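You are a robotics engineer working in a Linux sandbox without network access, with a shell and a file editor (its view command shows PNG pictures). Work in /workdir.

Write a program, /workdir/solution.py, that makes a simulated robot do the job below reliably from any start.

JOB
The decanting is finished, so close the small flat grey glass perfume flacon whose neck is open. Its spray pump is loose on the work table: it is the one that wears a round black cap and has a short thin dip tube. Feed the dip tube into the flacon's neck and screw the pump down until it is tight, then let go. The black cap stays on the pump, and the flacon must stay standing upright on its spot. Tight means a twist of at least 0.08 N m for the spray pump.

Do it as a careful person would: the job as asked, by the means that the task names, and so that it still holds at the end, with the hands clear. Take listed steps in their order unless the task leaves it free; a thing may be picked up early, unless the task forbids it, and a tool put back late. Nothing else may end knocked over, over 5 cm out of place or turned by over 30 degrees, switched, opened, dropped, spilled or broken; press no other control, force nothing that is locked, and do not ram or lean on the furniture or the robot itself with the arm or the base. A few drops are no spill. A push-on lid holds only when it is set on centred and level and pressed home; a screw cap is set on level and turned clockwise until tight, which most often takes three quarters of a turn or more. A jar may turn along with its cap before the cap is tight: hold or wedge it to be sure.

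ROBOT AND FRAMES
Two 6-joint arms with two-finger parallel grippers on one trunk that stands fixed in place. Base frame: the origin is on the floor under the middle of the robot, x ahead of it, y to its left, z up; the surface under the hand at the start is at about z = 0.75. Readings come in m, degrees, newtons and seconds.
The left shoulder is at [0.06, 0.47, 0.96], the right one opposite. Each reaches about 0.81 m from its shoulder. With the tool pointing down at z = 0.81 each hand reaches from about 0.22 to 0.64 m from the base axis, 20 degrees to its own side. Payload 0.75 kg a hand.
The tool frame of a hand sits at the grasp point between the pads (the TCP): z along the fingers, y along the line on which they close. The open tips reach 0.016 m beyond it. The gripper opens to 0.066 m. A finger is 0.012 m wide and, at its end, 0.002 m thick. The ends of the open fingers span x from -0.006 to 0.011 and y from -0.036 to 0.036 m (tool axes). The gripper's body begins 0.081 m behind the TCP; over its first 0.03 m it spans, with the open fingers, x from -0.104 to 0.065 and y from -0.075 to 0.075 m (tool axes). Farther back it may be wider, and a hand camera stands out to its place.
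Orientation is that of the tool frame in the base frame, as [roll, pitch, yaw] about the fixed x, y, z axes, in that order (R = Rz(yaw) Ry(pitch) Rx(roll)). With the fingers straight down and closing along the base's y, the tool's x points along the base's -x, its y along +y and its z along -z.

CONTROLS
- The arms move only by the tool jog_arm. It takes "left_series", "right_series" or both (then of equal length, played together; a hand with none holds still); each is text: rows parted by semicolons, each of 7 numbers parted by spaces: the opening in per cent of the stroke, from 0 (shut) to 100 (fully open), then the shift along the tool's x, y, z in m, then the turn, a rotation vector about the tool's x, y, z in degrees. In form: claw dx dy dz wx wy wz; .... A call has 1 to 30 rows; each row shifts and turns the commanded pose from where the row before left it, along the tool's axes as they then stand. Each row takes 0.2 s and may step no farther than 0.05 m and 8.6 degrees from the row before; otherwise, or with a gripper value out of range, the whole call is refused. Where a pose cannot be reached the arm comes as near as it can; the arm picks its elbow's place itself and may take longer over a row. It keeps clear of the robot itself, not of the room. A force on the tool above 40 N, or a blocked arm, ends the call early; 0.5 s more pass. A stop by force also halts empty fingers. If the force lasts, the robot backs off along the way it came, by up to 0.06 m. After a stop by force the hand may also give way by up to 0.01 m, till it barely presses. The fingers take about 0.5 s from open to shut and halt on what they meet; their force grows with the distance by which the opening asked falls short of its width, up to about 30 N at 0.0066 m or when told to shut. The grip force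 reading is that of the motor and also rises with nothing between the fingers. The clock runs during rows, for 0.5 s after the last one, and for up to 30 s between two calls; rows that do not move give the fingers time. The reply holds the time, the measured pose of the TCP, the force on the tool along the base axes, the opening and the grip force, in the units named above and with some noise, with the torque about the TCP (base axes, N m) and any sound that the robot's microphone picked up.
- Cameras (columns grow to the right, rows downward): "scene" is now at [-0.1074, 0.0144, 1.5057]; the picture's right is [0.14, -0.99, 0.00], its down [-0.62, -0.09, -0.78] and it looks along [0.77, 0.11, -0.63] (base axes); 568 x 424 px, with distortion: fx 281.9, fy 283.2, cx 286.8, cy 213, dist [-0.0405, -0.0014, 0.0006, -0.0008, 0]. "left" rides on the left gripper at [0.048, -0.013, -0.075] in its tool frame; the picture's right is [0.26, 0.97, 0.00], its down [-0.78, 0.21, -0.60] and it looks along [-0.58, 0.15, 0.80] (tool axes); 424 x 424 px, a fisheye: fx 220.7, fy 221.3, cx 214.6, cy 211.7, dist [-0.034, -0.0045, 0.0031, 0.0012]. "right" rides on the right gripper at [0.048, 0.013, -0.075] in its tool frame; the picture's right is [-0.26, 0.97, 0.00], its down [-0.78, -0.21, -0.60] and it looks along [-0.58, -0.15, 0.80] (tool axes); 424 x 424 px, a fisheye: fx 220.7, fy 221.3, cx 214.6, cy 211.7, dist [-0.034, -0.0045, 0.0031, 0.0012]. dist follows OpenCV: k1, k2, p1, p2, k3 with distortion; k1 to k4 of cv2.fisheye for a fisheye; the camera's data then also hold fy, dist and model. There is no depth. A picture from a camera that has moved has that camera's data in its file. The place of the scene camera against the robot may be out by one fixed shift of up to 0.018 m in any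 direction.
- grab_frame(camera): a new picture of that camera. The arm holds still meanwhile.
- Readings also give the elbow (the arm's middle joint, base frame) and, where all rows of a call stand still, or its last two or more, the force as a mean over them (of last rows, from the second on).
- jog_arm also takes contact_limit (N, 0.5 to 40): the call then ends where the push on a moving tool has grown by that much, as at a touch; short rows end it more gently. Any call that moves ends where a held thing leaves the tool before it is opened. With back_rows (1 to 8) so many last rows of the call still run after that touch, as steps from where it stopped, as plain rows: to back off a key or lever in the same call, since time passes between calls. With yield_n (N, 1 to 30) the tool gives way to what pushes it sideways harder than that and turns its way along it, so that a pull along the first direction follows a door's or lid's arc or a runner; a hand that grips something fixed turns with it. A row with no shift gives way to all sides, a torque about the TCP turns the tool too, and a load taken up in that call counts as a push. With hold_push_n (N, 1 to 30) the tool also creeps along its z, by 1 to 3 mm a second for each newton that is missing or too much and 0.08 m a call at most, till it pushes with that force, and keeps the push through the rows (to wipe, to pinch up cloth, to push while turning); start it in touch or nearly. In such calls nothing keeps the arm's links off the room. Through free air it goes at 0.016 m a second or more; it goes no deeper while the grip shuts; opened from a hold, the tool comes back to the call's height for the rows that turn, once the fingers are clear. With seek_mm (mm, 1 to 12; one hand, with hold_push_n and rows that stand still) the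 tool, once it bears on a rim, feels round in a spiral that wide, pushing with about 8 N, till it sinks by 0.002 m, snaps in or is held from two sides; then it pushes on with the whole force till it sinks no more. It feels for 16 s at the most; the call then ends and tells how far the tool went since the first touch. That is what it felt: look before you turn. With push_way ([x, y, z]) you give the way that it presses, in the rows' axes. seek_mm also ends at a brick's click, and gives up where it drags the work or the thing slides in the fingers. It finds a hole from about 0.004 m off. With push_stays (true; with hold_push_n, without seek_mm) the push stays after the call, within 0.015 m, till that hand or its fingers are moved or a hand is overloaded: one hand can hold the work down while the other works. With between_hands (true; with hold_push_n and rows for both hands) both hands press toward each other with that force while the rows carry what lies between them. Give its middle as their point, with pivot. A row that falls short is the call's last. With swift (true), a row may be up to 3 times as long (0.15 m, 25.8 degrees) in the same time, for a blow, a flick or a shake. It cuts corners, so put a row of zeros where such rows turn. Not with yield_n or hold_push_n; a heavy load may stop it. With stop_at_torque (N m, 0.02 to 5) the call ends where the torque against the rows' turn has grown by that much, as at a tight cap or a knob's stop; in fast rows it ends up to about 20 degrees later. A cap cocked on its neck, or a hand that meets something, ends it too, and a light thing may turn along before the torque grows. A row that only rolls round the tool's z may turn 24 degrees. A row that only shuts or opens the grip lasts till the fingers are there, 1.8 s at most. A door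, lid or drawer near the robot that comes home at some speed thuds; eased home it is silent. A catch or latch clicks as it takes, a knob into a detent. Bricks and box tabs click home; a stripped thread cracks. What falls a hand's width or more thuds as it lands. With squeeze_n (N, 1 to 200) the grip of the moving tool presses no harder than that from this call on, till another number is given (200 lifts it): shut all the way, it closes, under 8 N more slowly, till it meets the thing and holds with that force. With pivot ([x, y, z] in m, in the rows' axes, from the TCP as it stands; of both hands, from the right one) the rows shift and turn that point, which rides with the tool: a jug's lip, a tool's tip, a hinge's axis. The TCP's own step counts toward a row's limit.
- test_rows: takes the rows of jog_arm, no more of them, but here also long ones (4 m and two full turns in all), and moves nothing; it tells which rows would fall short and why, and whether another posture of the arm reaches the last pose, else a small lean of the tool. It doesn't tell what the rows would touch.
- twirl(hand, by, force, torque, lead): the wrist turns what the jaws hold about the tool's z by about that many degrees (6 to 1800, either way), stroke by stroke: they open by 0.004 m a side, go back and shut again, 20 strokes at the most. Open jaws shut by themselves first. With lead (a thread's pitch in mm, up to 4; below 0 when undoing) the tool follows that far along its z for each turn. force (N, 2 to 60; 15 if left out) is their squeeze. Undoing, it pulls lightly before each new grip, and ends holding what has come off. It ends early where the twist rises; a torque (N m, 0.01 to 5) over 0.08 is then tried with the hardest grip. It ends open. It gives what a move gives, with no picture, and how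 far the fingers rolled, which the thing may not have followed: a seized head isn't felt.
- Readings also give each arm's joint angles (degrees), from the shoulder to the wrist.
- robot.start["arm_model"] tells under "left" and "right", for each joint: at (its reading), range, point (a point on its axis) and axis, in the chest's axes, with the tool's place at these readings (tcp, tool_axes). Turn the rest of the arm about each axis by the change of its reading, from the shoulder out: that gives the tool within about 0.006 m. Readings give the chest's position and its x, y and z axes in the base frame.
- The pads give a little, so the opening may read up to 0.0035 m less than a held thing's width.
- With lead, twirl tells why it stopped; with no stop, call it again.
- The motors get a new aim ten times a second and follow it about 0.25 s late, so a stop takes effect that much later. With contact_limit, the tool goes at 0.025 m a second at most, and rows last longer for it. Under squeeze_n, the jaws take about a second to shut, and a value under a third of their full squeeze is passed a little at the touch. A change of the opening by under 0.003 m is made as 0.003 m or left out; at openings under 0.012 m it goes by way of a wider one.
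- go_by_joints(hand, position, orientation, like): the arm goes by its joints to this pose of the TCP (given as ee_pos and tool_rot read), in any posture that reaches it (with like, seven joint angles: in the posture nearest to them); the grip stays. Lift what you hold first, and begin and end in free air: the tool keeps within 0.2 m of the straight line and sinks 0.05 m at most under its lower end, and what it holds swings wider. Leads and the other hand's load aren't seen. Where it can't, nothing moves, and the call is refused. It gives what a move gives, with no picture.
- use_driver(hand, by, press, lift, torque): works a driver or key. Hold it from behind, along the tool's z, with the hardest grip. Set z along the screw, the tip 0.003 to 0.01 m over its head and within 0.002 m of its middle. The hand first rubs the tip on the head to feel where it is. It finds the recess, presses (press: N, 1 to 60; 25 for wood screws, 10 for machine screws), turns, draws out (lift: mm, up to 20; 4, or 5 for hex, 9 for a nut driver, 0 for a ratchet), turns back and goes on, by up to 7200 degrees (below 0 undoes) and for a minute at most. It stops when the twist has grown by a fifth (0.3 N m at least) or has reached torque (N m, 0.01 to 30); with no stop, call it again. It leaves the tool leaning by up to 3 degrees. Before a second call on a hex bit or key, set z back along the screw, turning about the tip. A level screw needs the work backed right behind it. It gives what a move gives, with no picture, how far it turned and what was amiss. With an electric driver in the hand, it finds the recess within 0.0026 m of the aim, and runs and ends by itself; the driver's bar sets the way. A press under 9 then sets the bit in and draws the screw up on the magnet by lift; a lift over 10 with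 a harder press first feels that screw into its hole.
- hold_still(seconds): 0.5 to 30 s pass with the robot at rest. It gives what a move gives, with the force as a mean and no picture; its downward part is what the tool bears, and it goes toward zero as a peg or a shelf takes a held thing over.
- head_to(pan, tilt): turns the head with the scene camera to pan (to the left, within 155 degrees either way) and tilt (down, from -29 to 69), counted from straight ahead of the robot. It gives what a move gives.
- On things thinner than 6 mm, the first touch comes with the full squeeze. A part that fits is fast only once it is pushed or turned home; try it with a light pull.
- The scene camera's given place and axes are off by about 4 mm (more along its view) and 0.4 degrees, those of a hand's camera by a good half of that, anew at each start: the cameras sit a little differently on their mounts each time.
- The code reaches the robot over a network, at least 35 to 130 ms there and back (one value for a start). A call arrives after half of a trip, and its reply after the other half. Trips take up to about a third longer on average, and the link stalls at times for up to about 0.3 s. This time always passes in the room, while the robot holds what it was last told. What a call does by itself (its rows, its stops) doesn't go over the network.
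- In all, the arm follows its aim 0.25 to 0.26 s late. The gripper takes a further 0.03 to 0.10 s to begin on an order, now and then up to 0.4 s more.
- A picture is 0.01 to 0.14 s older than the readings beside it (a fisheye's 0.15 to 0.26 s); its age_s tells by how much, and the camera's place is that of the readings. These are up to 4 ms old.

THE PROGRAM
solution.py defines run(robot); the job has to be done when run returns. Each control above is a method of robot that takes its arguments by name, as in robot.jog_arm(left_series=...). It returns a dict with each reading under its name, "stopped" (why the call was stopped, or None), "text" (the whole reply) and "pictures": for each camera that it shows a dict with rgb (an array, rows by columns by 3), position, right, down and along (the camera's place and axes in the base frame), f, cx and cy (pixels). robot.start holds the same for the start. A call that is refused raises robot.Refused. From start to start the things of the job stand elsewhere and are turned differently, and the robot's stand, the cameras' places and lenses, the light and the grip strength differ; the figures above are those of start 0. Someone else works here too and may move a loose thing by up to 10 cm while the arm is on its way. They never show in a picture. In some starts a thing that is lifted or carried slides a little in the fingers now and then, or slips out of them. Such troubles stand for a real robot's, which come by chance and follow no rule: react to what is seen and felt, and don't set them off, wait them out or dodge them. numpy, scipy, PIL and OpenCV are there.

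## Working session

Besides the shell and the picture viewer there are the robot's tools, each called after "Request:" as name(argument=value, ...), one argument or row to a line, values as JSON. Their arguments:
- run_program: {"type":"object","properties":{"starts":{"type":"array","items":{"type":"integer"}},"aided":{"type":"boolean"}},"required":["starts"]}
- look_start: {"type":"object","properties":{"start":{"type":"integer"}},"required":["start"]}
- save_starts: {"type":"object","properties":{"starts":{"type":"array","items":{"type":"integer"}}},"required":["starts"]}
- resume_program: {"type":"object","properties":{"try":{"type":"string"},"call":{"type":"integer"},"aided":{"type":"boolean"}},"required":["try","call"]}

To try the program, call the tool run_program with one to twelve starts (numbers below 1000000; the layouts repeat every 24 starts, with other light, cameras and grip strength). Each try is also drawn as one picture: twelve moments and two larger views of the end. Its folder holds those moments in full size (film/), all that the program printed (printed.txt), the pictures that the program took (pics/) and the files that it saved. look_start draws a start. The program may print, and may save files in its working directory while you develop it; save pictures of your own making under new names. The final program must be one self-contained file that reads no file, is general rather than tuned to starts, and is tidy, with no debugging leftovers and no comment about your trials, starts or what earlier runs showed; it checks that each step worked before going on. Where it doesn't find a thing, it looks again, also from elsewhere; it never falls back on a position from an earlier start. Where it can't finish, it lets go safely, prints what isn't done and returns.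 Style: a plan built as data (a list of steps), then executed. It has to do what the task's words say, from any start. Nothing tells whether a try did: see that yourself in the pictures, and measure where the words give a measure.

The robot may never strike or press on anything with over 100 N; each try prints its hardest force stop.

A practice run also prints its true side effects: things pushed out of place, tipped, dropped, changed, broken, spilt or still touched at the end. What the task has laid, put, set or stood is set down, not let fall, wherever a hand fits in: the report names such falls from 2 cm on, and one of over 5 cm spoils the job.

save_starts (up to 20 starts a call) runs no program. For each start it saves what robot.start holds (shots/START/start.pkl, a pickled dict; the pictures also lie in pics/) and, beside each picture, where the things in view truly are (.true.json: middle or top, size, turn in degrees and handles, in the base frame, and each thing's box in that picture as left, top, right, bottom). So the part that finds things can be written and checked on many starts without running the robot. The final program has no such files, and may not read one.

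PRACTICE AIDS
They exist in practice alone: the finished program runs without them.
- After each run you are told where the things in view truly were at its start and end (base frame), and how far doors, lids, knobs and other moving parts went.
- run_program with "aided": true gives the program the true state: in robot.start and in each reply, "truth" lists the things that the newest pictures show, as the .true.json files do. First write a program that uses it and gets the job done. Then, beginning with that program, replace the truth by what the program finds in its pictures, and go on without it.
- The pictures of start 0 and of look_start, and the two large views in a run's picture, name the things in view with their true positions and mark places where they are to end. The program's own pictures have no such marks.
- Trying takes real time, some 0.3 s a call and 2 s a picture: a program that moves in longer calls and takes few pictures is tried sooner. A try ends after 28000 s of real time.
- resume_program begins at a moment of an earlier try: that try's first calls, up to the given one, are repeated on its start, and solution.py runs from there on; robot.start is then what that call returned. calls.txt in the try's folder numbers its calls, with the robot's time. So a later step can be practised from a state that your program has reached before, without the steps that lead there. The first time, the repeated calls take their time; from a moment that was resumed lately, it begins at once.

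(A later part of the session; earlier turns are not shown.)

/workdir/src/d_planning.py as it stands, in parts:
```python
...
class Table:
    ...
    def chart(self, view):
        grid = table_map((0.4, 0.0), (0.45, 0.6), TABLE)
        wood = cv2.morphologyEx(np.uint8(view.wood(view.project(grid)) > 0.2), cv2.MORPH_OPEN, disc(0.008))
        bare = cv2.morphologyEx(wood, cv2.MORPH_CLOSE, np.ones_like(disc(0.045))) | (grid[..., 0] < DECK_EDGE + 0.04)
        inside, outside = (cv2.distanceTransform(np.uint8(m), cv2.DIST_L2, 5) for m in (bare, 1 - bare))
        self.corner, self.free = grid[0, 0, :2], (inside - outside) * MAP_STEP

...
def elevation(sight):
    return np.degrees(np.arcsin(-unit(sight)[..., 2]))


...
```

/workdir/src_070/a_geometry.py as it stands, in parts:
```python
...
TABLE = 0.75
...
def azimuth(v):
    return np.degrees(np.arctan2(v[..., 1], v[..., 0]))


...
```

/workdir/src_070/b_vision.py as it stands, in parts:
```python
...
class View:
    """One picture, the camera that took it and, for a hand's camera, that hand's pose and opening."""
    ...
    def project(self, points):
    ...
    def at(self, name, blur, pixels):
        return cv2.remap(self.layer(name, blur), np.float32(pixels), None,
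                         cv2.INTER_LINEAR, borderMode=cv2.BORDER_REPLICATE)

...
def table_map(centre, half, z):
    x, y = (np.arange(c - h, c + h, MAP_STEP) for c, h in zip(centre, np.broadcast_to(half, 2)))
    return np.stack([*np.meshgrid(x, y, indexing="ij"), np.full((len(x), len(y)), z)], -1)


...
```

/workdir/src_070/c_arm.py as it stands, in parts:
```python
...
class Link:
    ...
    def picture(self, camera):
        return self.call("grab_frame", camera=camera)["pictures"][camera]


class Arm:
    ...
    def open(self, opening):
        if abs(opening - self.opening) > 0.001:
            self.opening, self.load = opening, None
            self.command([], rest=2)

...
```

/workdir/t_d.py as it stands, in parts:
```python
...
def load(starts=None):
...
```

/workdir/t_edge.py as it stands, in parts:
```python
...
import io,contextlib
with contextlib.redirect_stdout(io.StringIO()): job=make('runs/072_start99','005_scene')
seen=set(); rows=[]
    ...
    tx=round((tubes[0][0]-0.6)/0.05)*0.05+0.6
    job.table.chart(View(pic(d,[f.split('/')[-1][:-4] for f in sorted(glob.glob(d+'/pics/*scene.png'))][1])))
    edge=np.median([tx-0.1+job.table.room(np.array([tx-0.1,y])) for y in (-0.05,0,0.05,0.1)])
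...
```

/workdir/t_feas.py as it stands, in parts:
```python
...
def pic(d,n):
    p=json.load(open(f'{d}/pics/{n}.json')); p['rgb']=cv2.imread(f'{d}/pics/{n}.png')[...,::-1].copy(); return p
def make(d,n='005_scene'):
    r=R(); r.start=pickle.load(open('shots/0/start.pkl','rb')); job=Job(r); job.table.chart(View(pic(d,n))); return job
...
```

```bash
cd /workdir; export OMP_NUM_THREADS=1; cat > t_chart.py <<'E'
import sys,glob,io,contextlib
from t_feas import *
with contextlib.redirect_stdout(io.StringIO()): job=make('runs/072_start99','005_scene')
ims=[]
for a in sys.argv[1:]:
    d=sorted(glob.glob(f'runs/*start{a}'))[-1] if a.isdigit() else 'runs/'+a
    v=View(pic(d,[f.split('/')[-1][:-4] for f in sorted(glob.glob(d+'/pics/*scene.png'))][1])); job.table.chart(v)
    grid=table_map((0.4,0.0),(0.45,0.6),TABLE); px=np.float32(v.project(grid)); im=cv2.remap(v.picture['rgb'][...,::-1].copy(),px,None,cv2.INTER_LINEAR)
    e=np.abs(job.table.free)<0.0021; im[e]=(0,255,0); im=im[::-1,::-1][20:330].copy(); cv2.putText(im,d[5:]+' %.2f'%v.wood_tint,(3,300),0,0.6,(0,255,255),1); ims.append(im)
while len(ims)%2: ims.append(ims[0]*0)
cv2.imwrite('m.png',np.vstack([np.hstack(ims[i:i+2]) for i in range(0,len(ims),2)]))
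E
python t_chart.py 124 72 99 059_start51
```

```text
(no output)
```

View /workdir/m.png

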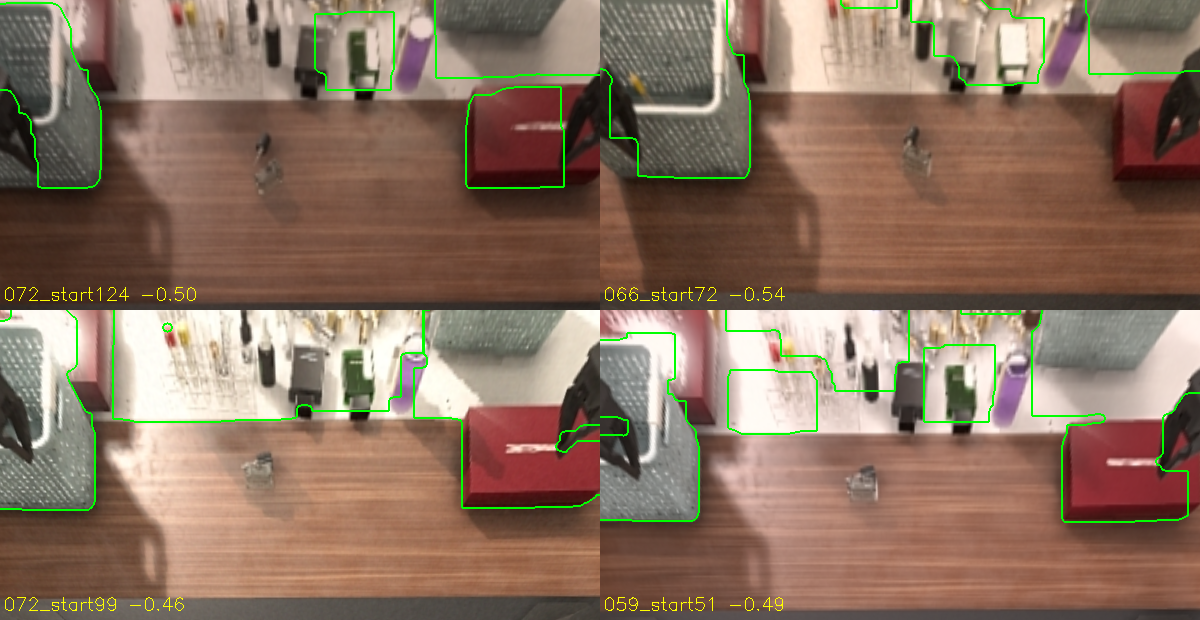

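```bash
cd /workdir; export OMP_NUM_THREADS=1; cat > t_maps.py <<'E'
"collect rectified head pictures"
import sys,glob,pickle
from t_feas import *
out={}
for d in sorted(glob.glob('runs/0[3-9]*'))[::-1]:
    s=int(d.split('start')[1]); fs=[f.split('/')[-1][:-4] for f in sorted(glob.glob(d+'/pics/*scene.png'))]
    for f in fs[1:]:
        p=pic(d,f); pan=round(float(azimuth(np.array(p['along'])))/10)*10; tilt=elevation(np.array(p['along']))
        if abs(tilt-52)<2 and (s,pan) not in out and int(f[:3])>3: out[s,pan]=p
pickle.dump(out,open('maps.pkl','wb')); print(len(out))
E
python t_maps.py; cat > t_maps2.py <<'E'
import pickle,json,glob
from t_feas import *
M=pickle.load(open('maps.pkl','rb')); grid=table_map((0.4,0.0),(0.45,0.6),TABLE)
def offset(s):
    for f in ('scene','left','right'):
        T=json.load(open(f'shots/{s%24}/pics/000_{f}.true.json')); T=T if isinstance(T,list) else T['things']
        for t in T:
            ref={'toner cap':(0.601,-0.264),'large storage basket':(0.476,0.482),'test tube rack':(0.613,0.104),'lettered box lid':(0.472,-0.504)}.get(t['name'])
            if ref: return np.round((np.array(t['centre'][:2])-ref)/0.05)*0.05
OFF={s:offset(s) for s in range(24)}
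def zones(s):
    x,y=np.moveaxis(grid[...,:2]-OFF[s%24],-1,0)
    return dict(wood=(grid[...,0]>0.28)&(x<0.53)&(y>-0.3)&(y<0.18),glare=(grid[...,0]>0.28)&(x<0.53)&(y>=0.18)&(y<0.31),mat=(x>0.595)&(x<0.7)&(y>-0.3)&(y<0.3),
                box=(x>0.45)&(x<0.53)&(y<-0.43)&(y>-0.5),basket=(x>0.45)&(x<0.55)&(y>0.39)&(y<0.45))
if __name__=='__main__':
  rows=[]
  for (s,pan),p in sorted(M.items()):
    v=View(p); px=v.project(grid); r=v.at('grey',1.0,px)/v.wood_tint; l=v.at('light',1.0,px)-v.wood_light; b=v.at('blue',1.0,px); Z=zones(s); b=b-np.median(b[Z['wood']])
    q=lambda a,k,pp: np.percentile(a[Z[k]],pp)
    rows.append([s,v.wood_tint,q(r,'wood',3),q(r,'wood',97),q(r,'glare',10),q(r,'mat',50),q(r,'mat',80),q(r,'box',30),q(r,'basket',80),q(b,'wood',97),q(b,'glare',90),q(b,'mat',20),q(b,'mat',50)])
  rows=np.array(rows); np.set_printoptions(precision=2)
  print('s tint  r:wood3 wood97 glare10 mat50 mat80 box30 basket80 b:wood97 glare90 mat20 mat50')
  for pp in (0,5,50,95,100): print(np.percentile(rows,pp,axis=0))
  print(rows[np.argsort(-rows[:,6])[:8]]); print(rows[np.argsort(rows[:,4])[:5]])
E
python t_maps2.py
```

```text
116
s tint  r:wood3 wood97 glare10 mat50 mat80 box30 basket80 b:wood97 glare90 mat20 mat50
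[24.   -0.54  0.26  1.05  0.15 -0.44 -0.4   0.95 -1.06  0.13  0.19  0.02  0.51]
[28.75 -0.49  0.42  1.07  0.3  -0.13 -0.09  1.89 -0.63  0.15  0.3   0.1   0.52]
[60.5  -0.42  0.63  1.15  0.53  0.06  0.11  3.74 -0.33  0.25  0.45  0.3   0.58]
[212.25  -0.36   0.77   1.27   0.71   0.25   0.3    4.3   -0.1    0.38   0.58   0.42   0.64]
[217.    -0.31   0.89   1.31   0.79   0.36   0.39   4.61   0.02   0.42   0.64   0.46   0.66]
[[124.    -0.5    0.72   1.17   0.68   0.36   0.39   2.9   -0.01   0.25   0.45   0.24   0.51]
 [ 72.    -0.53   0.75   1.22   0.79   0.34   0.38   3.09   0.02   0.17   0.34   0.42   0.61]
 [ 51.    -0.48   0.77   1.29   0.72   0.32   0.38   3.72  -0.02   0.24   0.43   0.13   0.58]
 [ 72.    -0.54   0.76   1.19   0.75   0.34   0.38   1.41   0.02   0.17   0.37   0.41   0.6 ]
 [ 51.    -0.49   0.76   1.26   0.69   0.32   0.38   3.59  -0.02   0.26   0.44   0.07   0.57]
 [ 51.    -0.5    0.73   1.24   0.67   0.31   0.38   3.53  -0.03   0.28   0.46   0.02   0.56]
 [ 45.    -0.48   0.81   1.22   0.73   0.23   0.28   3.65  -0.14   0.17   0.32   0.32   0.61]
 [ 58.    -0.46   0.73   1.22   0.7    0.23   0.27   3.48  -0.16   0.21   0.38   0.33   0.59]]
[[ 71.    -0.37   0.38   1.07   0.15  -0.13  -0.09   4.26  -0.62   0.4    0.64   0.1    0.56]
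 [215.    -0.37   0.39   1.05   0.21  -0.11  -0.04   4.03  -0.64   0.4    0.62   0.09   0.57]
 [215.    -0.35   0.43   1.11   0.22  -0.1   -0.05   4.25  -0.69   0.36   0.59   0.11   0.56]
 [ 24.    -0.31   0.26   1.09   0.24  -0.44  -0.4    1.34  -1.06   0.24   0.47   0.43   0.65]
 [209.    -0.39   0.5    1.08   0.28  -0.05  -0.01   3.75  -0.48   0.31   0.57   0.32   0.56]]
```

```bash
cd /workdir && ls && wc -l src/*.py && cat src/d_planning.py
```

```text
W.pkl
W2.pkl
an1.py
an2.py
an3.py
an4.py
an5.py
an6.py
build.sh
cam.py
cs.pkl
dev
e1.py
ed.py
fing.pkl
fit0.pkl
fit1.pkl
grips.pkl
lab.pkl
lab2.pkl
lib0.py
m.png
m1.png
maps.pkl
mont.py
pics
runs
sf.pkl
sf3_0.pkl
sf3_1.pkl
sf4.pkl
sf_old_0.pkl
sf_old_1.pkl
sf_seek_open_0.pkl
sf_seek_open_1.pkl
shots
solution.py
solution_070.py
src
src_030
src_032
src_047
src_050
src_052
src_058
src_068
src_069
src_070
start0
t1.py
t_c.py
t_c2.py
t_chart.py
t_cl.py
t_close.py
t_cs.py
t_d.py
t_d1.py
t_d2.py
t_d3.py
t_de.py
t_dn.py
t_dv.py
t_edge.py
t_f2.py
t_f3.py
t_feas.py
t_finger.py
t_fits.py
t_g.sh
t_gap.py
t_gd.py
t_gd2.py
t_j.py
t_k.py
t_l.py
t_l2.py
t_last.py
t_ld.py
t_m.py
t_m2.py
t_m3.py
t_m4.py
t_maps.py
t_maps2.py
t_mask.py
t_one.py
t_pics.py
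t_plan.py
t_r.py
t_s.py
t_scene.py
t_search.py
t_seat.py
t_sf.py
t_sf0.py
t_sf2.py
t_sf3.py
t_sf4.py
t_sum.py
t_v.py
t_wood.py
t_yaw.py
t_z.py
tab.py
tools.py
v0.pkl
v1.pkl
v2.pkl
v3.pkl
v4.pkl
  103 src/a_geometry.py
  432 src/b_vision.py
  280 src/c_arm.py
  242 src/d_planning.py
  637 src/e_job.py
   62 src/h_plan.py
 1756 total


# ---------------------------------------------------------------- planning

DECK_EDGE, DECK_TOP = 0.22, 0.795       # the robot's own platform
CAP_TOP = TABLE + FLACON_HEIGHT + SEATED + CAP_HALF + 0.002
CLUTTER_TOP = 0.93                      # whatever is not bare wood may stand this high
MAT_BORDER, OVERHANG = 0.03, 0.02       # ahead it begins with a flat mat; at the sides rims may jut out
GLARE = 40                              # looking this way, the lamp's reflection hides the white tube
PAD = np.array([0.001, 0.0, 0.009])     # where the cap's middle lies between the fingers
FINGERTIP = np.array([0.0025, 0.0, 0.016])
PICK_OPENING = 0.036
HOVER = 0.075                           # this far over a grip the hand clears the flacon
FEED_SLANT = 35                         # the lean of the grip that can stand the pump upright

# Balls that cover a finger (outward from the pad, along z, radius) and the rest of a hand (x, y, z, radius).
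FINGER_BALLS = np.array([[0.002, 0.010, 0.006], [0.005, -0.002, 0.008], [0.007, -0.017, 0.011],
                         [0.011, -0.036, 0.016], [0.015, -0.060, 0.022]])
HAND_BALLS = np.array([[0, y, -0.097, 0.024] for y in (-0.055, -0.02, 0.02, 0.055)] + [
    [0.048, 0, -0.090, 0.022], [-0.05, 0, -0.115, 0.025], [-0.083, 0, -0.105, 0.028],
    [0, 0, -0.14, 0.04], [0, 0, -0.2, 0.045]])
TIP_CORNERS = np.array(list(product((-0.006, 0.011), (-0.02, 0.02), (0.016,))))
FINGERTIPS = 4                          # so many of the balls come first and may reach the table


def balls(arm, joints, opening, load=None):
    """Centres and radii of balls that cover an arm, the wider the less sure their place is."""
    place, axes, elbow, wrist = arm.linkage.posture(joints)
    half = max(opening / 2, CAP_RADIUS)
    hand = np.vstack([[[0.002, side * (half + y), z, r] for y, z, r in FINGER_BALLS for side in (1, -1)],
                      HAND_BALLS])
    if load:
        hand = np.vstack([hand, [*load.place, CAP_HALF], [*(load.place + TUBE_END * load.axes[:, 2]), 0.002]])
    centres = place[..., None, :] + hand[:, :3] @ np.swapaxes(axes, -1, -2)
    forearm = wrist[..., None, :] + np.linspace(0.25, 1, 4)[:, None] * (elbow - wrist)[..., None, :]
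    radii = hand[:, 3] + np.minimum(0.05 * length(hand[:, :3]), 0.008)
    return np.concatenate([centres, forearm], -2), np.r_[radii, [0.05] * 4]


def gap_between(first, second):
    """The least gap between two sets of balls."""
    distances = length(first[0][..., :, None, :] - second[0][..., None, :, :])
    return (distances - first[1][:, None] - second[1]).min((-1, -2))


def shortfall(value, wanted, scale):
    return (np.maximum(wanted - value, 0) / scale) ** 2


def upward(axes):
    """The way by which a tool rises by one metre and keeps what it leaves midway between its fingers."""
    way = UP - axes[..., 2:, 1] * axes[..., 1]
    return way / np.maximum(way[..., 2:], 0.5)


class Table:
    """What stands in the arms' way: the clutter round the bare wood, the robot's deck and the flacon."""

    def __init__(self, view):
        self.flacon = None
        self.chart(view)

    def chart(self, view):
        grid = table_map((0.4, 0.0), (0.45, 0.6), TABLE)
        wood = cv2.morphologyEx(np.uint8(view.wood(view.project(grid)) > 0.2), cv2.MORPH_OPEN, disc(0.008))
        bare = cv2.morphologyEx(wood, cv2.MORPH_CLOSE, np.ones_like(disc(0.045))) | (grid[..., 0] < DECK_EDGE + 0.04)
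        inside, outside = (cv2.distanceTransform(np.uint8(m), cv2.DIST_L2, 5) for m in (bare, 1 - bare))
        self.corner, self.free = grid[0, 0, :2], (inside - outside) * MAP_STEP

    def room(self, points):
        """The level distance to the nearest clutter."""
        cells = np.clip((points[..., :2] - self.corner) / MAP_STEP, 0, np.array(self.free.shape) - 1).astype(int)
        return self.free[cells[..., 0], cells[..., 1]]

    def from_flacon(self, points):
        half = np.array([FLACON_HALF_WIDTH, FLACON_HALF_DEPTH])
        local = (points - self.flacon.place) @ about("z", azimuth(self.flacon.axes[:, 0]))
        aside = np.maximum(np.abs(local[..., :2]) - half, 0)
        return np.hypot(length(aside), np.maximum(points[..., 2] - TABLE - FLACON_HEIGHT + 0.006, 0))

    def gap_to_cap(self, cover):
        """The least gap between a set of balls and a pump that may stand on the flacon's neck."""
        spot = self.flacon.place[:2] if self.flacon else (-1, 0)
        return gap_between(cover, (np.array([[*spot, CAP_TOP - CAP_HALF]]), np.array([0.018])))

    def gap(self, cover, flacon=True):
        """The least gap between a set of balls and anything that stands here."""
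        centres, radii = cover
        x, z = centres[..., 0], centres[..., 2]
        room = self.room(centres) + np.interp(np.abs(centres[..., 1]), (0.2, 0.25), (MAT_BORDER, -OVERHANG))
        gaps = [np.where(np.arange(len(radii)) < FINGERTIPS, 1.0, z - TABLE),
                np.hypot(np.maximum(x - DECK_EDGE, 0), np.maximum(z - DECK_TOP, 0)),
                np.hypot(np.maximum(room, 0), np.maximum(z - CLUTTER_TOP, 0))]
        if flacon and self.flacon:
            gaps.append(self.from_flacon(centres))
        return (np.min(gaps, 0) - radii).min(-1)

    def cost(self, arm, places, axes, opening, rise=0.0, flacon=True):
        """How awkward tool poses are, together with the poses `rise` above them; infinite where they cannot be."""
        total = 0
        for height in {0.0, rise / 2, rise}:
            joints = arm.linkage.joints(places + height * upward(axes), axes)
            slack, gap = arm.linkage.slack(joints), self.gap(balls(arm, joints, opening), flacon)
            here = (shortfall(slack, 12, 8) + shortfall(joints[..., 4], 28, 12)
                    + shortfall(gap, 0.02, 0.008) + shortfall(gap, 0.007, 0.002))
            total = np.maximum(total, np.where((slack > 0) & (gap > -0.003), here, np.inf))
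        return total


def lowest_tip(axes):
    """How far the lowest fingertip lies over the tool's origin."""
    return (TIP_CORNERS @ axes[..., 2, :, None])[..., 0].min(-1)


def grip_pose(cap, tube, slant, spin, roll=0.0):
    """Tool poses that take a lying pump by its cap, slanted toward the tube and rolled about it."""
    axes = about("z", tube) @ about("x", roll) @ leaning(0.0, slant, spin)
    places = cap - axes @ PAD
    lowest = lowest_tip(axes) - axes[..., 2, :] @ PAD + CAP_RADIUS
    return places + axes[..., 2] * (np.maximum(0.0015 - lowest, 0) / axes[..., 2, 2])[..., None], axes


def feed_pose(mouth, toward, height):
    """Tool poses that hold the pump upright with the cap's middle this far over the mouth."""
    axes = leaning(toward, 90.0 - FEED_SLANT)
    return mouth + height * UP - axes @ PAD, axes


def screw_place(cap, axes):
    """Where the tool grips the upright cap, high enough to keep the fingertips off the flacon."""
    return cap + 0.007 * UP - axes @ PAD


class Hole:
    """The odds of where a hole truly lies, as offsets from the place at which it was seen."""

    def __init__(self, clearance):
        self.clearance = clearance
        self.spots = offsets(0.003 + clearance, 0.4 * clearance) @ np.eye(3)[:2]
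        self.odds = 1 / (1 + (length(self.spots) / 0.0018) ** 2) ** 2

    def fits(self, offset):
        return np.exp(-(length((self.spots - offset)[..., :2]) / self.clearance) ** 2)

    def likeliest(self):
        return self.spots[np.argmax(self.fits(self.spots[:, None]) @ self.odds)]

    def missed(self, offset):
        self.odds *= 1 - 0.9 * self.fits(offset)


class Stroke:
    """A clockwise turn of a tool about the upright cap, corrected by how the hand's camera sees the cap along it."""

    def __init__(self, arm, first, span):
        self.arm, self.first, self.span = arm, first, span
        self.caps, self.leans = {}, {}  # what was seen at each share of the stroke
        self.drift = np.zeros(3)        # how far the flacon has been dragged from its spot
        self.pull = np.zeros(3)

    def axes(self, share):
        return self.arm.tilt @ about("z", -self.span * np.asarray(share)) @ self.first

    def learn(self, share, eye, cap):
        """Take in one of three sightings of the cap; only its lean across the line of sight is trusted."""
        across = unit(np.cross(UP, cap.place - eye))
        self.drift = self.drift + (cap.place - self.caps.get(share, cap.place)) * LEVEL / 3
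        self.caps[share], self.leans[share] = cap.place, (across[:2], across @ cap.axes[:, 2])
        sides, leans = map(np.array, zip(*self.leans.values()))
        lean = np.linalg.solve(sides.T @ sides + 0.05 * np.eye(2), sides.T @ leans)
        self.arm.tilt = turn(np.degrees(np.cross(UP, np.r_[lean, 1.0])))

    def shift(self, way):
        self.caps = {share: place + way for share, place in self.caps.items()}
        self.drift = self.drift + way * LEVEL

    def renew(self, cap):
        """Begin at the cap's new place, and from now on pull against the way that it was dragged."""
        dragged = cap - self.caps[0.0]
        self.shift(dragged)
        self.pull = np.clip(self.pull - 0.9 * dragged, -0.007, 0.007) * LEVEL

    def pose(self, share):
        curve = np.polyfit(list(self.caps), list(self.caps.values()), 2)
        axes = self.axes(share)
        return screw_place(np.power.outer(share, [2, 1, 0]) @ curve, axes), axes

    def path(self, share, angle, step):
        """The joints along so many degrees of the stroke, from the share of it at which the tool stands."""
        shares = share + np.linspace(0, angle / self.span, 1 + max(round(abs(angle) / step), 1))
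        places, axes = self.pose(shares)
        joints = self.arm.linkage.joints(places + np.outer(shares, self.pull * (angle > 0)), axes)
        return joints[1:] - joints[0] + self.arm.joints


def viewpoints(arm, target):
    """Tool poses that have the target in the part of the hand's picture beyond the fingers, and the lines of sight."""
    toward, lean, spin, distance = choices(range(0, 360, 15), range(0, 81, 10), (0, 180), (0.13, 0.16, 0.2, 0.25))
    axes = leaning(toward, lean, spin)
    sight = unit([0.033, 0, 0.016] - arm.camera) * distance[:, None]
    return target - apply(axes, arm.camera + sight), axes, apply(axes, sight)


def elevation(sight):
    return np.degrees(np.arcsin(-unit(sight)[..., 2]))


def dazzle(sight):
    """How much a line of sight runs into the glare on the table."""
    return shortfall(np.hypot(wrap(azimuth(sight) - GLARE), 0.7 * (elevation(sight) - 25)), 45, 10)


def cheapest(costs, what):
    if not np.isfinite(np.min(costs)):
        raise Setback(f"there is no room or reach to {what}")
    return np.unravel_index(np.argmin(costs), np.shape(costs))


def route(table, arm, other, goal):
    """Joint corners of the shortest way to a goal that stays high and clear of the table's things and the other arm."""
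    def exits(joints):
        place, axes, _, _ = arm.linkage.posture(joints)
        options = [joints - [0, lift, 0, 0, 0, 0] for lift in (0, 5, 12, 22, 35)]
        options += list(arm.linkage.joints(place + np.outer([0.06, 0.12], 0.5 * UP - axes[:, 2]), axes))
        return [q for q in options if q is options[0] or (arm.linkage.slack(q) > -9 and np.abs(q - joints).max() < 50)]

    start, others = arm.joints, balls(other, other.joints, other.opening, other.load)
    ways = []
    for out, back in product(exits(start), exits(goal)):
        corners = np.array([start, out, back, goal])
        path = np.vstack([np.linspace(a, b, n) for a, b, n in zip(corners, corners[1:], (5, 30, 5))])
        cover = balls(arm, path, arm.opening, arm.load)
        lowest = (cover[0][..., 2] - cover[1]).min(-1) - CAP_TOP
        gaps = np.array([table.gap(cover), gap_between(cover, others), lowest, table.gap_to_cap(cover)])
        wanted = np.minimum(np.minimum(gaps[:, :1], gaps[:, -1:]) - 0.002, 0.025)
        lack = np.maximum(wanted - gaps, 0).max()
        unease = shortfall(gaps[3, 5:-5], 0.07, 0.004).mean() + shortfall(lowest[5:-5], 0.02, 0.006).mean()
        ways.append((1e4 * lack + unease + np.abs(np.diff(corners, axis=0)).max(1).sum(), lack, corners[1:]))
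    _, lack, corners = min(ways, key=lambda way: way[0])
    if lack > 0.015:
        raise Setback(f"the {arm.side} arm has no clear way")
    return corners
```

```bash
cd /workdir && cat src/e_job.py | head -420
```

```text
# ---------------------------------------------------------------- the job

WORK_CENTRE, WORK_HALF = np.array([0.42, 0.0, TABLE]), (0.23, 0.32)
COMB = list(product((0.34, 0.49), (0.0, 0.17, -0.17)))
MIDWAY = np.array([0.33, 0.0, TABLE])   # both arms reach here
AROUND = np.arange(0, 360, 10)
FEED_GRIP = (FEED_SLANT, 180)
STAND_OFF = 0.05                        # from this far back the feeding hand sees the whole flacon
SCREW_OPENING = 0.046
DRIFT = 0.007                           # a flacon dragged farther than this is slid back
THREAD = 400                            # degrees that take the pump past the end of its thread
PUSH, FIRM_PUSH = 9, 17                 # N; they keep the flacon from turning, yet do not prise the cap off the pump
PULL = -3                               # this takes the flacon's weight off the table
FACING = 12                             # degrees by which the flacon may end turned
PROOF_TWIST, PROOF = 98, 10             # degrees of a quick twist, and how many of them the flacon must follow
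LAST_TWIST = 117

# The cap sits on the pump by friction: the faster it slips round, the more twist it passes on, up to a limit.
Speed = namedtuple("Speed", "step pace")
SLOW, BRISK, QUICK = Speed(14, 0.6), Speed(9, 3.0), Speed(14, 3.0)

# What has become of the pump.
LOST, AWKWARD, CARRIED, HANDY = "not found", "lying awkwardly", "being moved", "lying within reach"
HELD, SUNK, ON_NECK = "in the hand", "held on the neck", "loose on the neck"
THREADED, SLIPPING, HOME = "on the thread", "not turning with its cap", "screwed home but not tight"
ASKEW, TIGHT, DONE = "tight on a flacon that has turned", "tight but unchecked", "done"

Grip = namedtuple("Grip", "cost arm angles")


class Job:
    def __init__(self, robot):
        self.link = Link(robot)
        self.arms = [Arm(self.link, side) for side in ("left", "right")]
        self.views = [View(robot.start["pictures"]["scene"])]
        self.table = Table(self.views[0])
        self.surveys = 0
        self.state = LOST
        self.pump = None                # where it lies
        self.arm = None                 # the arm that works it
        self.blind = []                 # the tool's axes wherever a hovering hand could not make out the pump
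        self.feeds = []                 # the azimuths from which feeding has been tried
        self.feeds_in_grip = 0          # and how often since the pump was last picked up
        self.watched = None             # the flacon and the held pump as the other hand's camera sees them
        self.stroke = None
        self.push = PUSH
        self.turned = 0.0               # degrees by which the pump has been screwed down
        self.spun = 0.0                 # and by which the flacon has turned along

    def other(self, arm):
        return self.arms[arm is self.arms[0]]

    @property
    def mouth(self):
        return np.r_[self.table.flacon.place[:2], TABLE + FLACON_HEIGHT]

    @property
    def cap(self):
        """The cap on the neck, where the last picture put it."""
        place, axes, score = self.table.flacon
        return Sight(place + SEATED * axes[:, 2], axes, score)

    @property
    def yaw(self):
        return azimuth(self.table.flacon.axes[:, 0])

    # ---- moving about

    def travel(self, arm, place, axes):
        goal = arm.linkage.joints(place, axes)
        if arm.linkage.slack(goal) < -9:
            raise Setback(f"the {arm.side} arm cannot reach there")
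        arm.follow(route(self.table, arm, self.other(arm), goal), pace=0.7 if arm.load else 1.0)

    def park(self, arm):
        toward = 25 * arm.linkage.sign
        place = arm.linkage.shoulder + 0.25 * heading(toward) + 0.07 * UP
        if length(place - arm.place) > 0.03:
            self.travel(arm, place, leaning(toward, 0))

    def park_both(self):
        for arm in sorted(self.arms, key=lambda arm: -arm.place[2]):
            self.park(arm)

    def backdrop_cost(self, target, sights):
        """How poorly a thing would stand out from what lies behind it along these lines of sight."""
        behind = target + sights * ((target[2] - TABLE) / np.maximum(-sights[..., 2:], 0.01))
        return dazzle(sights) + np.minimum(shortfall(self.table.room(behind), 0.03, 0.025), 3)

    def look_at(self, target, distance, slope):
        """A picture of a target, taken by an empty hand from about this distance and elevation."""
        options = []
        for arm in self.arms:
            places, axes, sights = viewpoints(arm, target)
            costs = (self.table.cost(arm, places, axes, FULL_OPENING) + self.backdrop_cost(target, sights)
                     + ((length(sights) - distance) / 0.03) ** 2 + ((elevation(sights) - slope) / 12) ** 2
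                     + shortfall(places[:, 2], TABLE + 0.11, 0.005)
                     + np.abs(arm.linkage.joints(places, axes) - arm.joints).max(1) / 100)
            best = np.argmin(costs)
            options.append((np.inf if arm.load else costs[best], arm, places[best], axes[best]))
        _, arm, place, axes = options[cheapest([option[0] for option in options], "look at the table")[0]]
        self.park(self.other(arm))
        arm.open(FULL_OPENING)
        self.travel(arm, place, axes)
        return arm.view()

    # ---- finding the things

    def find_flacon(self):
        self.park_both()
        self.link.call("head_to", pan=(0, 10, -10)[self.surveys % 3], tilt=52)
        self.surveys += 1
        self.views = [View(self.link.picture("scene"))]
        self.table.chart(self.views[0])
        self.table.flacon = self.locate(search_any_flacon if self.feeds else search_flacon, FLACON_SURE, "the flacon")

    def inspect_neck(self):
        """Once feeding has been tried, the pump may stand on the neck or have fallen off it."""
        if not (self.feeds and self.capped(self.look_at(self.mouth, 0.16, 55), 0.03)):
            self.state = LOST
        elif self.state == LOST:
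            self.state = ON_NECK

    def find_pump(self):
        if self.feeds and self.capped(self.views[-1], 0.01):
            self.state = ON_NECK
        else:
            self.pump = self.locate(search_pump, PUMP_SURE, "the pump")
            self.judge_lie()

    def locate(self, search, sure, name):
        """Follow the head camera's leads, and then comb the table, until a hand's picture shows the thing."""
        def best_in(view):
            below = np.r_[view.eye[:2], TABLE]
            return ranked(sight for sight in search(view, below, 1.2 * (view.eye[2] - TABLE))
                          if elevation(sight.place - view.eye) > 38 and self.table.room(sight.place) > -0.015)[0]

        leads = [lead.place for lead in search(self.views[0], WORK_CENTRE, WORK_HALF)[:3]
                 if lead.score > 0.15 and self.table.room(lead.place) > -0.015]
        best = ranked(map(best_in, self.views[1:]))[0]
        for lead in leads + COMB:
            if best.score > sure:
                break
            self.views.append(self.look_at(np.r_[lead[:2], TABLE + 0.02], 0.2, 70))
            best = best_in(self.views[-1])
        if best.score <= sure:
            raise Setback(f"{name} is not to be seen on the table")
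        return best

    def sight_pump(self, view):
        """Find the lying pump in a close picture, near where it was or farther off."""
        for half in (0.05, 0.14):
            self.pump = ranked([search_pump(view, self.pump.place, half)[0], self.pump._replace(score=PUMP_SURE)])[0]
            if self.pump.score > PUMP_SURE:
                return self.follow_pump(view, 0.003)
        raise Setback("the pump is not where it was seen")

    def follow_pump(self, view, doubt, table=TABLE):
        pump = refine(pump_score, view, self.pump, doubt, 0, spin=3, depth=0.005)
        self.pump = view.at_height(pump, table + CAP_RADIUS)
        if self.pump.score < PUMP_SEEN:
            raise Setback("the pump is no longer under the hand")

    def sight_flacon(self, view):
        """The flacon in a close picture, near where it was."""
        sight = seek_open(view, Sight(self.mouth, about("z", self.yaw), 0))
        if sight.score < FLACON_SEEN:
            raise Setback("the flacon is not where it was seen")
        return sight

    def capped(self, view, reach, tilt=np.eye(3), lean=3):
        """Whether a close picture shows the cap standing on the flacon; if so, the flacon's place is renewed."""
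        flacon = seek_closed(view, self.table.flacon, reach, tilt, lean)
        self.table.flacon = flacon or self.table.flacon
        return bool(flacon)

    # ---- picking up and laying down

    def lying(self):
        """The lying pump's place and the azimuth of its tube."""
        return self.pump.place, azimuth(self.pump.axes[:, 2])

    def grip_cost(self, arm, cap, tube, slant, spin, roll=0.0):
        """How awkward grips are, and how poor the view of the pump is from over them."""
        places, axes = grip_pose(cap, tube, slant, spin, roll)
        sights = cap - places - HOVER * upward(axes) - axes @ arm.camera
        return (self.table.cost(arm, places, axes, PICK_OPENING, HOVER) + (roll / 12) ** 2
                + dazzle(sights) + shortfall(elevation(sights), 62, 6)
                + sum(shortfall(length(length(axes - tried)), 0.9, 0.25) for tried in self.blind))

    def feed_costs(self, arm, towards):
        """How awkward it is to feed the tube with the fingers pointing to these azimuths."""
        near = feed_pose(self.mouth, towards, SEATED)
        far = feed_pose(self.mouth - STAND_OFF * heading(towards), towards, TUBE_END + 0.025)
        costs = self.table.cost(arm, *near, 0, 0.07, flacon=False), self.table.cost(arm, *far, 0, flacon=False)
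        return np.maximum(*costs) + self.backdrop_cost(self.mouth, heading(towards) - 0.6 * UP)

    def plan_feed_grip(self):
        """The ways to take the pump as it lies so that it can be stood upright over the neck."""
        return [Grip(self.grip_cost(arm, *self.lying(), *FEED_GRIP) + self.feed_costs(arm, AROUND).min(),
                     arm, FEED_GRIP) for arm in self.arms]

    def staging_spots(self):
        """Places and azimuths at which the pump would lie well for the feeding grip, with their costs."""
        x, y, tubes = choices(np.arange(0.27, 0.48, 0.03), np.arange(-0.24, 0.25, 0.03), range(0, 360, 15))
        spots = np.column_stack([x, y, np.full_like(x, TABLE + CAP_RADIUS)])
        costs = np.min([np.maximum(*(self.grip_cost(arm, spots, tubes + off, *FEED_GRIP) for off in (-10, 10)))
                        + self.feed_costs(arm, AROUND).min() for arm in self.arms], 0)
        costs = np.minimum(costs, 25 + 100 * length(spots - MIDWAY))
        for point in (spots, spots + TUBE_END * heading(tubes), spots - 0.1 * heading(tubes)):
            costs += shortfall(self.table.from_flacon(point), 0.07, 0.02)
        costs += shortfall(self.table.room(spots), 0.07, 0.02) + length(spots - self.pump.place) / 0.3
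        few = np.argsort(costs)[:600]
        return spots[few], tubes[few], costs[few]

    def plan_carry(self):
        """The ways to take the pump as it lies and lay it on a good staging spot."""
        spots, tubes, costs = self.staging_spots()
        grips = choices(range(-50, 41, 5), (0, 180), range(-24, 25, 8))
        plans = []
        for arm in self.arms:
            picks = self.grip_cost(arm, *self.lying(), *grips) + (grips[0] / 30) ** 2
            for k in np.argsort(picks)[:12]:
                onward = (costs + self.grip_cost(arm, spots, tubes, *grips[:2, k])).min()
                plans.append(Grip(picks[k] + onward, arm, tuple(grips[:, k])))
        return plans

    def hover_over_pump(self, planner):
        """Hover over the pump and plan anew by what the hand sees, until the plan holds; gives its arm and grip.

        The arms disagree a little on where things are, so the one that is there is favoured more and more."""
        plan = min(planner(), key=lambda plan: plan.cost)
        for favour in (3, 6, 12, 24, 48):
            cost, arm, grip = plan
            cheapest([cost], "take the pump")
            self.park(self.other(arm))
            arm.open(FULL_OPENING)
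            cap, tube = self.lying()
            place, axes = grip_pose(cap, tube, *grip)
            self.travel(arm, place + (TABLE + 0.018 + HOVER - place[2]) * upward(axes), axes)
            view = arm.view()
            self.blind.append(axes)
            self.sight_pump(view)
            self.blind.pop()
            flacon = search_flacon(view, self.pump.place, 0.12)[0]
            if flacon.score > FLACON_SURE:
                self.table.flacon = flacon
            plan = min(planner(), key=lambda plan: plan.cost - favour * (plan.arm is arm))
            near = length((self.pump.place - cap)[:2]) < 0.03 and abs(wrap(self.lying()[1] - tube)) < 20
            if near and self.grip_cost(arm, *self.lying(), *grip) < min(cost, plan.cost) + 3:
                return arm, grip
        raise Setback("the hand does not come to rest over the pump")

    def pick_up(self, planner, state):
        """Go down round the cap until the fingertips touch the table, grip it and lift it."""
        self.arm, grip = self.hover_over_pump(planner)
        arm = self.arm
        arm.open(PICK_OPENING)
        for height, within, doubt in ((0.06, 0.003, 0.004), (0.03, 0.002, 0.003), (0.014, 0.0015, 0.002)):
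            place, axes = grip_pose(*self.lying(), *grip)
            arm.move(place + height * upward(axes), axes, within)
            self.follow_pump(arm.view(), doubt)
        arm.lower(0.028, pose=grip_pose(*self.lying(), *grip), way=upward(axes))
        arm.relax()
        self.follow_pump(arm.view(), 0.002, arm.place[2] + lowest_tip(arm.axes))
        load = arm.in_tool(self.pump)
        arm.shut(30)
        if not arm.holds_cap():
            raise Setback("the fingers missed the cap")
        arm.load = Sight(load.place * [1, 0, 1], frame(load.axes[:, 2] * [1, 0, 1], np.array([0, 1.0, 0])), 0)
        self.state = state
        arm.move(arm.place + HOVER * upward(axes))
        if self.see_load(arm.view()).score < PUMP_SEEN:
            raise Setback("the pump is not to be seen in the fingers")

    def see_load(self, view, shown=TUBE_END):
        """The pump in the fingers, as it sat there before unless it has plainly shifted or pivoted."""
        arm, score = self.arm, partial(pump_score, shown=shown)
        if not arm.holds_cap():
            raise Setback("the pump has slipped out of the fingers")
        before = arm.in_base(arm.load)
        pump = track(score, view, before, 0.0005)
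        if shown == TUBE_END:
            pivoted = seek(score, view, before, 0.009, np.outer(range(-60, 61, 6), arm.axes[:, 1]))
            pump = pivoted if pivoted.score > pump.score + 0.15 else pump
        if pump.score > TUBE_SEEN:
            arm.load = arm.in_tool(pump)
        return arm.in_base(arm.load)._replace(score=pump.score)

    def lay_down(self):
        """Set the held pump down where it will lie well for the feeding grip."""
        arm, (spots, tubes, costs) = self.arm, self.staging_spots()
        tube = arm.in_tool(self.see_load(arm.view())).axes[:, 2]
        grip = np.clip(np.degrees(np.arcsin(tube[2])), -50, 45), 180 * (tube[0] > 0)
        best = cheapest(costs + self.grip_cost(arm, spots, tubes, *grip), "lay the pump down")
        spot, axes = spots[best], grip_pose(spots[best], tubes[best], *grip)[1]
        self.park(self.other(arm))
        self.travel(arm, spot - axes @ arm.load.place + HOVER * UP, axes)
        self.see_load(arm.view())
        arm.move(spot - axes @ arm.load.place + 0.012 * UP, axes)
        if not arm.lower(0.035, 0.0025):
            raise Setback("the table does not take the pump")
        arm.relax()
        self.pump, self.state = arm.in_base(arm.load), LOST
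        arm.open(2 * CAP_RADIUS + 0.006)
        arm.open(PICK_OPENING)
        arm.move(arm.place + HOVER * UP)
        self.sight_pump(arm.view())
        self.judge_lie()

    def judge_lie(self):
        self.state = HANDY if min(plan.cost for plan in self.plan_feed_grip()) < 8 else AWKWARD

    def take_to_move(self):
        self.pick_up(self.plan_carry, CARRIED)

    def take_to_feed(self):
        self.feeds_in_grip = 0
        self.pick_up(self.plan_feed_grip, HELD)

    # ---- feeding the tube into the neck

    def plan_feed(self):
        """The azimuth to which the feeder's fingers point, and a pose from which the other hand looks across them."""
        arm, watcher, mouth = self.arm, self.other(self.arm), self.mouth
        places, axes, sights = viewpoints(watcher, mouth)
        views = (self.table.cost(watcher, places, axes, FULL_OPENING)
                 + sum(self.backdrop_cost(mouth + up * UP, sights + up * UP) for up in (0.01, 0.02, 0.03, 0.04))
                 + (length(sights) / 0.12) ** 2 + ((elevation(sights) - 38) / 9) ** 2)
        few = np.argsort(views)[:200]
        cover = balls(watcher, watcher.linkage.joints(places[few], axes[few]), FULL_OPENING)
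        lines = mouth - sights[few, None] * np.linspace(0.3, 1, 8)[:, None], np.full(8, 0.012)
        costs = self.feed_costs(arm, AROUND)[:, None] + views[few]
        for row, toward in zip(costs, AROUND):
            row += ((1 - np.abs(np.sin(np.radians(azimuth(sights[few]) - toward)))) / 0.15) ** 2
            own = [balls(arm, arm.linkage.joints(*feed_pose(mouth - back * heading(toward), toward, height)), 0)
                   for back, height in ((0, SEATED), (0, 0.05), (0, 0.08), (STAND_OFF, 0.07))]
            gap = np.min([gap_between(cover, each) for each in own], 0)
            row += np.where(gap > 0.015, shortfall(gap, 0.04, 0.01), np.inf)
            row += shortfall(gap_between(lines, own[1]), 0.005, 0.005)
            row += sum(shortfall(abs(wrap(toward - tried)), 30, 10) for tried in self.feeds)
        i, k = cheapest(costs, "feed the tube and watch it")
        self.feeds.append(AROUND[i])
        return AROUND[i], places[few[k]], axes[few[k]]

    def come_over_neck(self):
        """Hold the pump upright over the flacon, with the other hand's camera looking on."""
        arm, watcher = self.arm, self.other(self.arm)
        self.feeds_in_grip += 1
        toward, *watching = self.plan_feed()
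        axes = feed_pose(self.mouth, toward, 0)[1]
        axes = righting(axes @ arm.load.axes[:, 2]) @ axes
        self.park(watcher)
        watcher.open(FULL_OPENING)
        over = (TUBE_END + 0.018) * UP - axes @ arm.load.place
        back = over + 0.007 * UP - STAND_OFF * heading(toward)
        self.travel(arm, self.mouth + back, axes)
        self.travel(watcher, *watching)
        watched, flacon = (self.sight_flacon(hand.view()) for hand in (watcher, arm))
        if length((flacon.place - self.mouth)[:2]) > 0.025:
            self.table.flacon = flacon
            arm.move(self.mouth + back, axes)
            flacon = self.sight_flacon(arm.view())
        arm.move(flacon.place + over, axes, 0.002)
        flacon = refine(body_score, view := arm.view(), flacon, 0.004, 1.5, spin=2, depth=0.002)
        self.table.flacon = refine(open_score, view, flacon, 0.0015, 1, spin=1, depth=0.002)
        pump = self.see_load(view)
        self.watched = watched, arm.in_tool(pump._replace(place=pump.place + watched.place - self.table.flacon.place))

    def sight_mouth(self, shown):
        """The way from the cap to the mouth and the tube's direction, by the pictures of both hands.

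        Each camera tells well how the neck lies to the side of the tube, and poorly how far behind it."""
        arm, view, score = self.arm, self.arm.view(), open_score if shown else body_score
        self.table.flacon = refine(score, view, self.table.flacon, 0.0015, 0.4, spin=0.5, depth=0.0005)
        sightings = [(view.eye, self.see_load(view, shown), self.table.flacon)]
        view, (flacon, load) = self.other(arm).view(), self.watched
        flacon, pump, whole = track(score, view, flacon, 0.0001), arm.in_base(load), shown == TUBE_END
        if whole:
            pump = seek(pump_score, view, pump, 0.015, offsets(13, 6) @ np.eye(3)[:2])
        pump = refine(partial(pump_score, shown=shown), view, pump, 0.002, 2 if whole else 0.5, depth=0.002 * whole)
        sightings.append((view.eye, pump, flacon))
        self.watched = flacon, arm.in_tool(pump)
        if whole and (min(flacon.score, self.table.flacon.score) < 0.75 * FLACON_SEEN or pump.score < 0.9 * TUBE_SEEN):
            raise Setback("the neck or the tube is out of sight")
        axes = arm.in_base(arm.load).axes
        ways, ups = [], [(np.eye(3) / 5 ** 2, UP @ axes)]
        for eye, pump, flacon in sightings:
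            basis = pump.axes.T @ frame(pump.place + shown * pump.axes[:, 2] - eye, pump.axes[:, 2])
            ways.append((basis / np.square([0.0003, 0.0015, 0.008]) @ basis.T, (flacon.place - pump.place) @ pump.axes))
            ups.append((np.outer(basis[:, 0], basis[:, 0]) / 1.5 ** 2, flacon.axes[:, 2] @ pump.axes))
        way, up = (np.linalg.solve(sum(w for w, _ in pairs), sum(w @ v for w, v in pairs)) for pairs in (ways, ups))
        axes = righting(-axes @ unit(up)) @ axes
        return axes @ way, axes[:, 2]

    def aim_tube(self):
        """Stand the pump upright with the tip of its tube just over the mouth."""
        arm = self.arm
        for attempt in range(7):
            way, tube = self.sight_mouth(TUBE_END)
            miss, lean = length((way - TUBE_END * tube)[:2]), np.degrees(length(tube[:2]))
            if miss < 0.003 and lean < 2 + attempt / 2 and -way[2] < TUBE_END + 0.012:
                return
            axes, tube = (righting(tube) @ arm.axes, -UP) if lean > 2 else (arm.axes, tube)
            over = way + (0.007 + min(miss, 0.008) / 3) * UP - TUBE_END * tube
            arm.move(arm.in_base(arm.load).place + over - axes @ arm.load.place, axes, 0.001)
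        raise Setback("the tube's tip does not settle over the mouth")

    def enter(self, end, shown, clearance, depth, tries):
        """Lower the part of the pump that ends at `end` this deep into the mouth; gives the tool's height at the rim.

        Each time that it lands on the rim, the odds of where the mouth truly is are revised."""
        arm, hole = self.arm, Hole(clearance)
        for attempt in range(tries):
            if attempt % 5 == 0:
                way, tube = self.sight_mouth(shown)
                rim, axes = arm.place + way - end * tube, arm.axes
                if length((rim - arm.place)[:2]) > 0.007:
```

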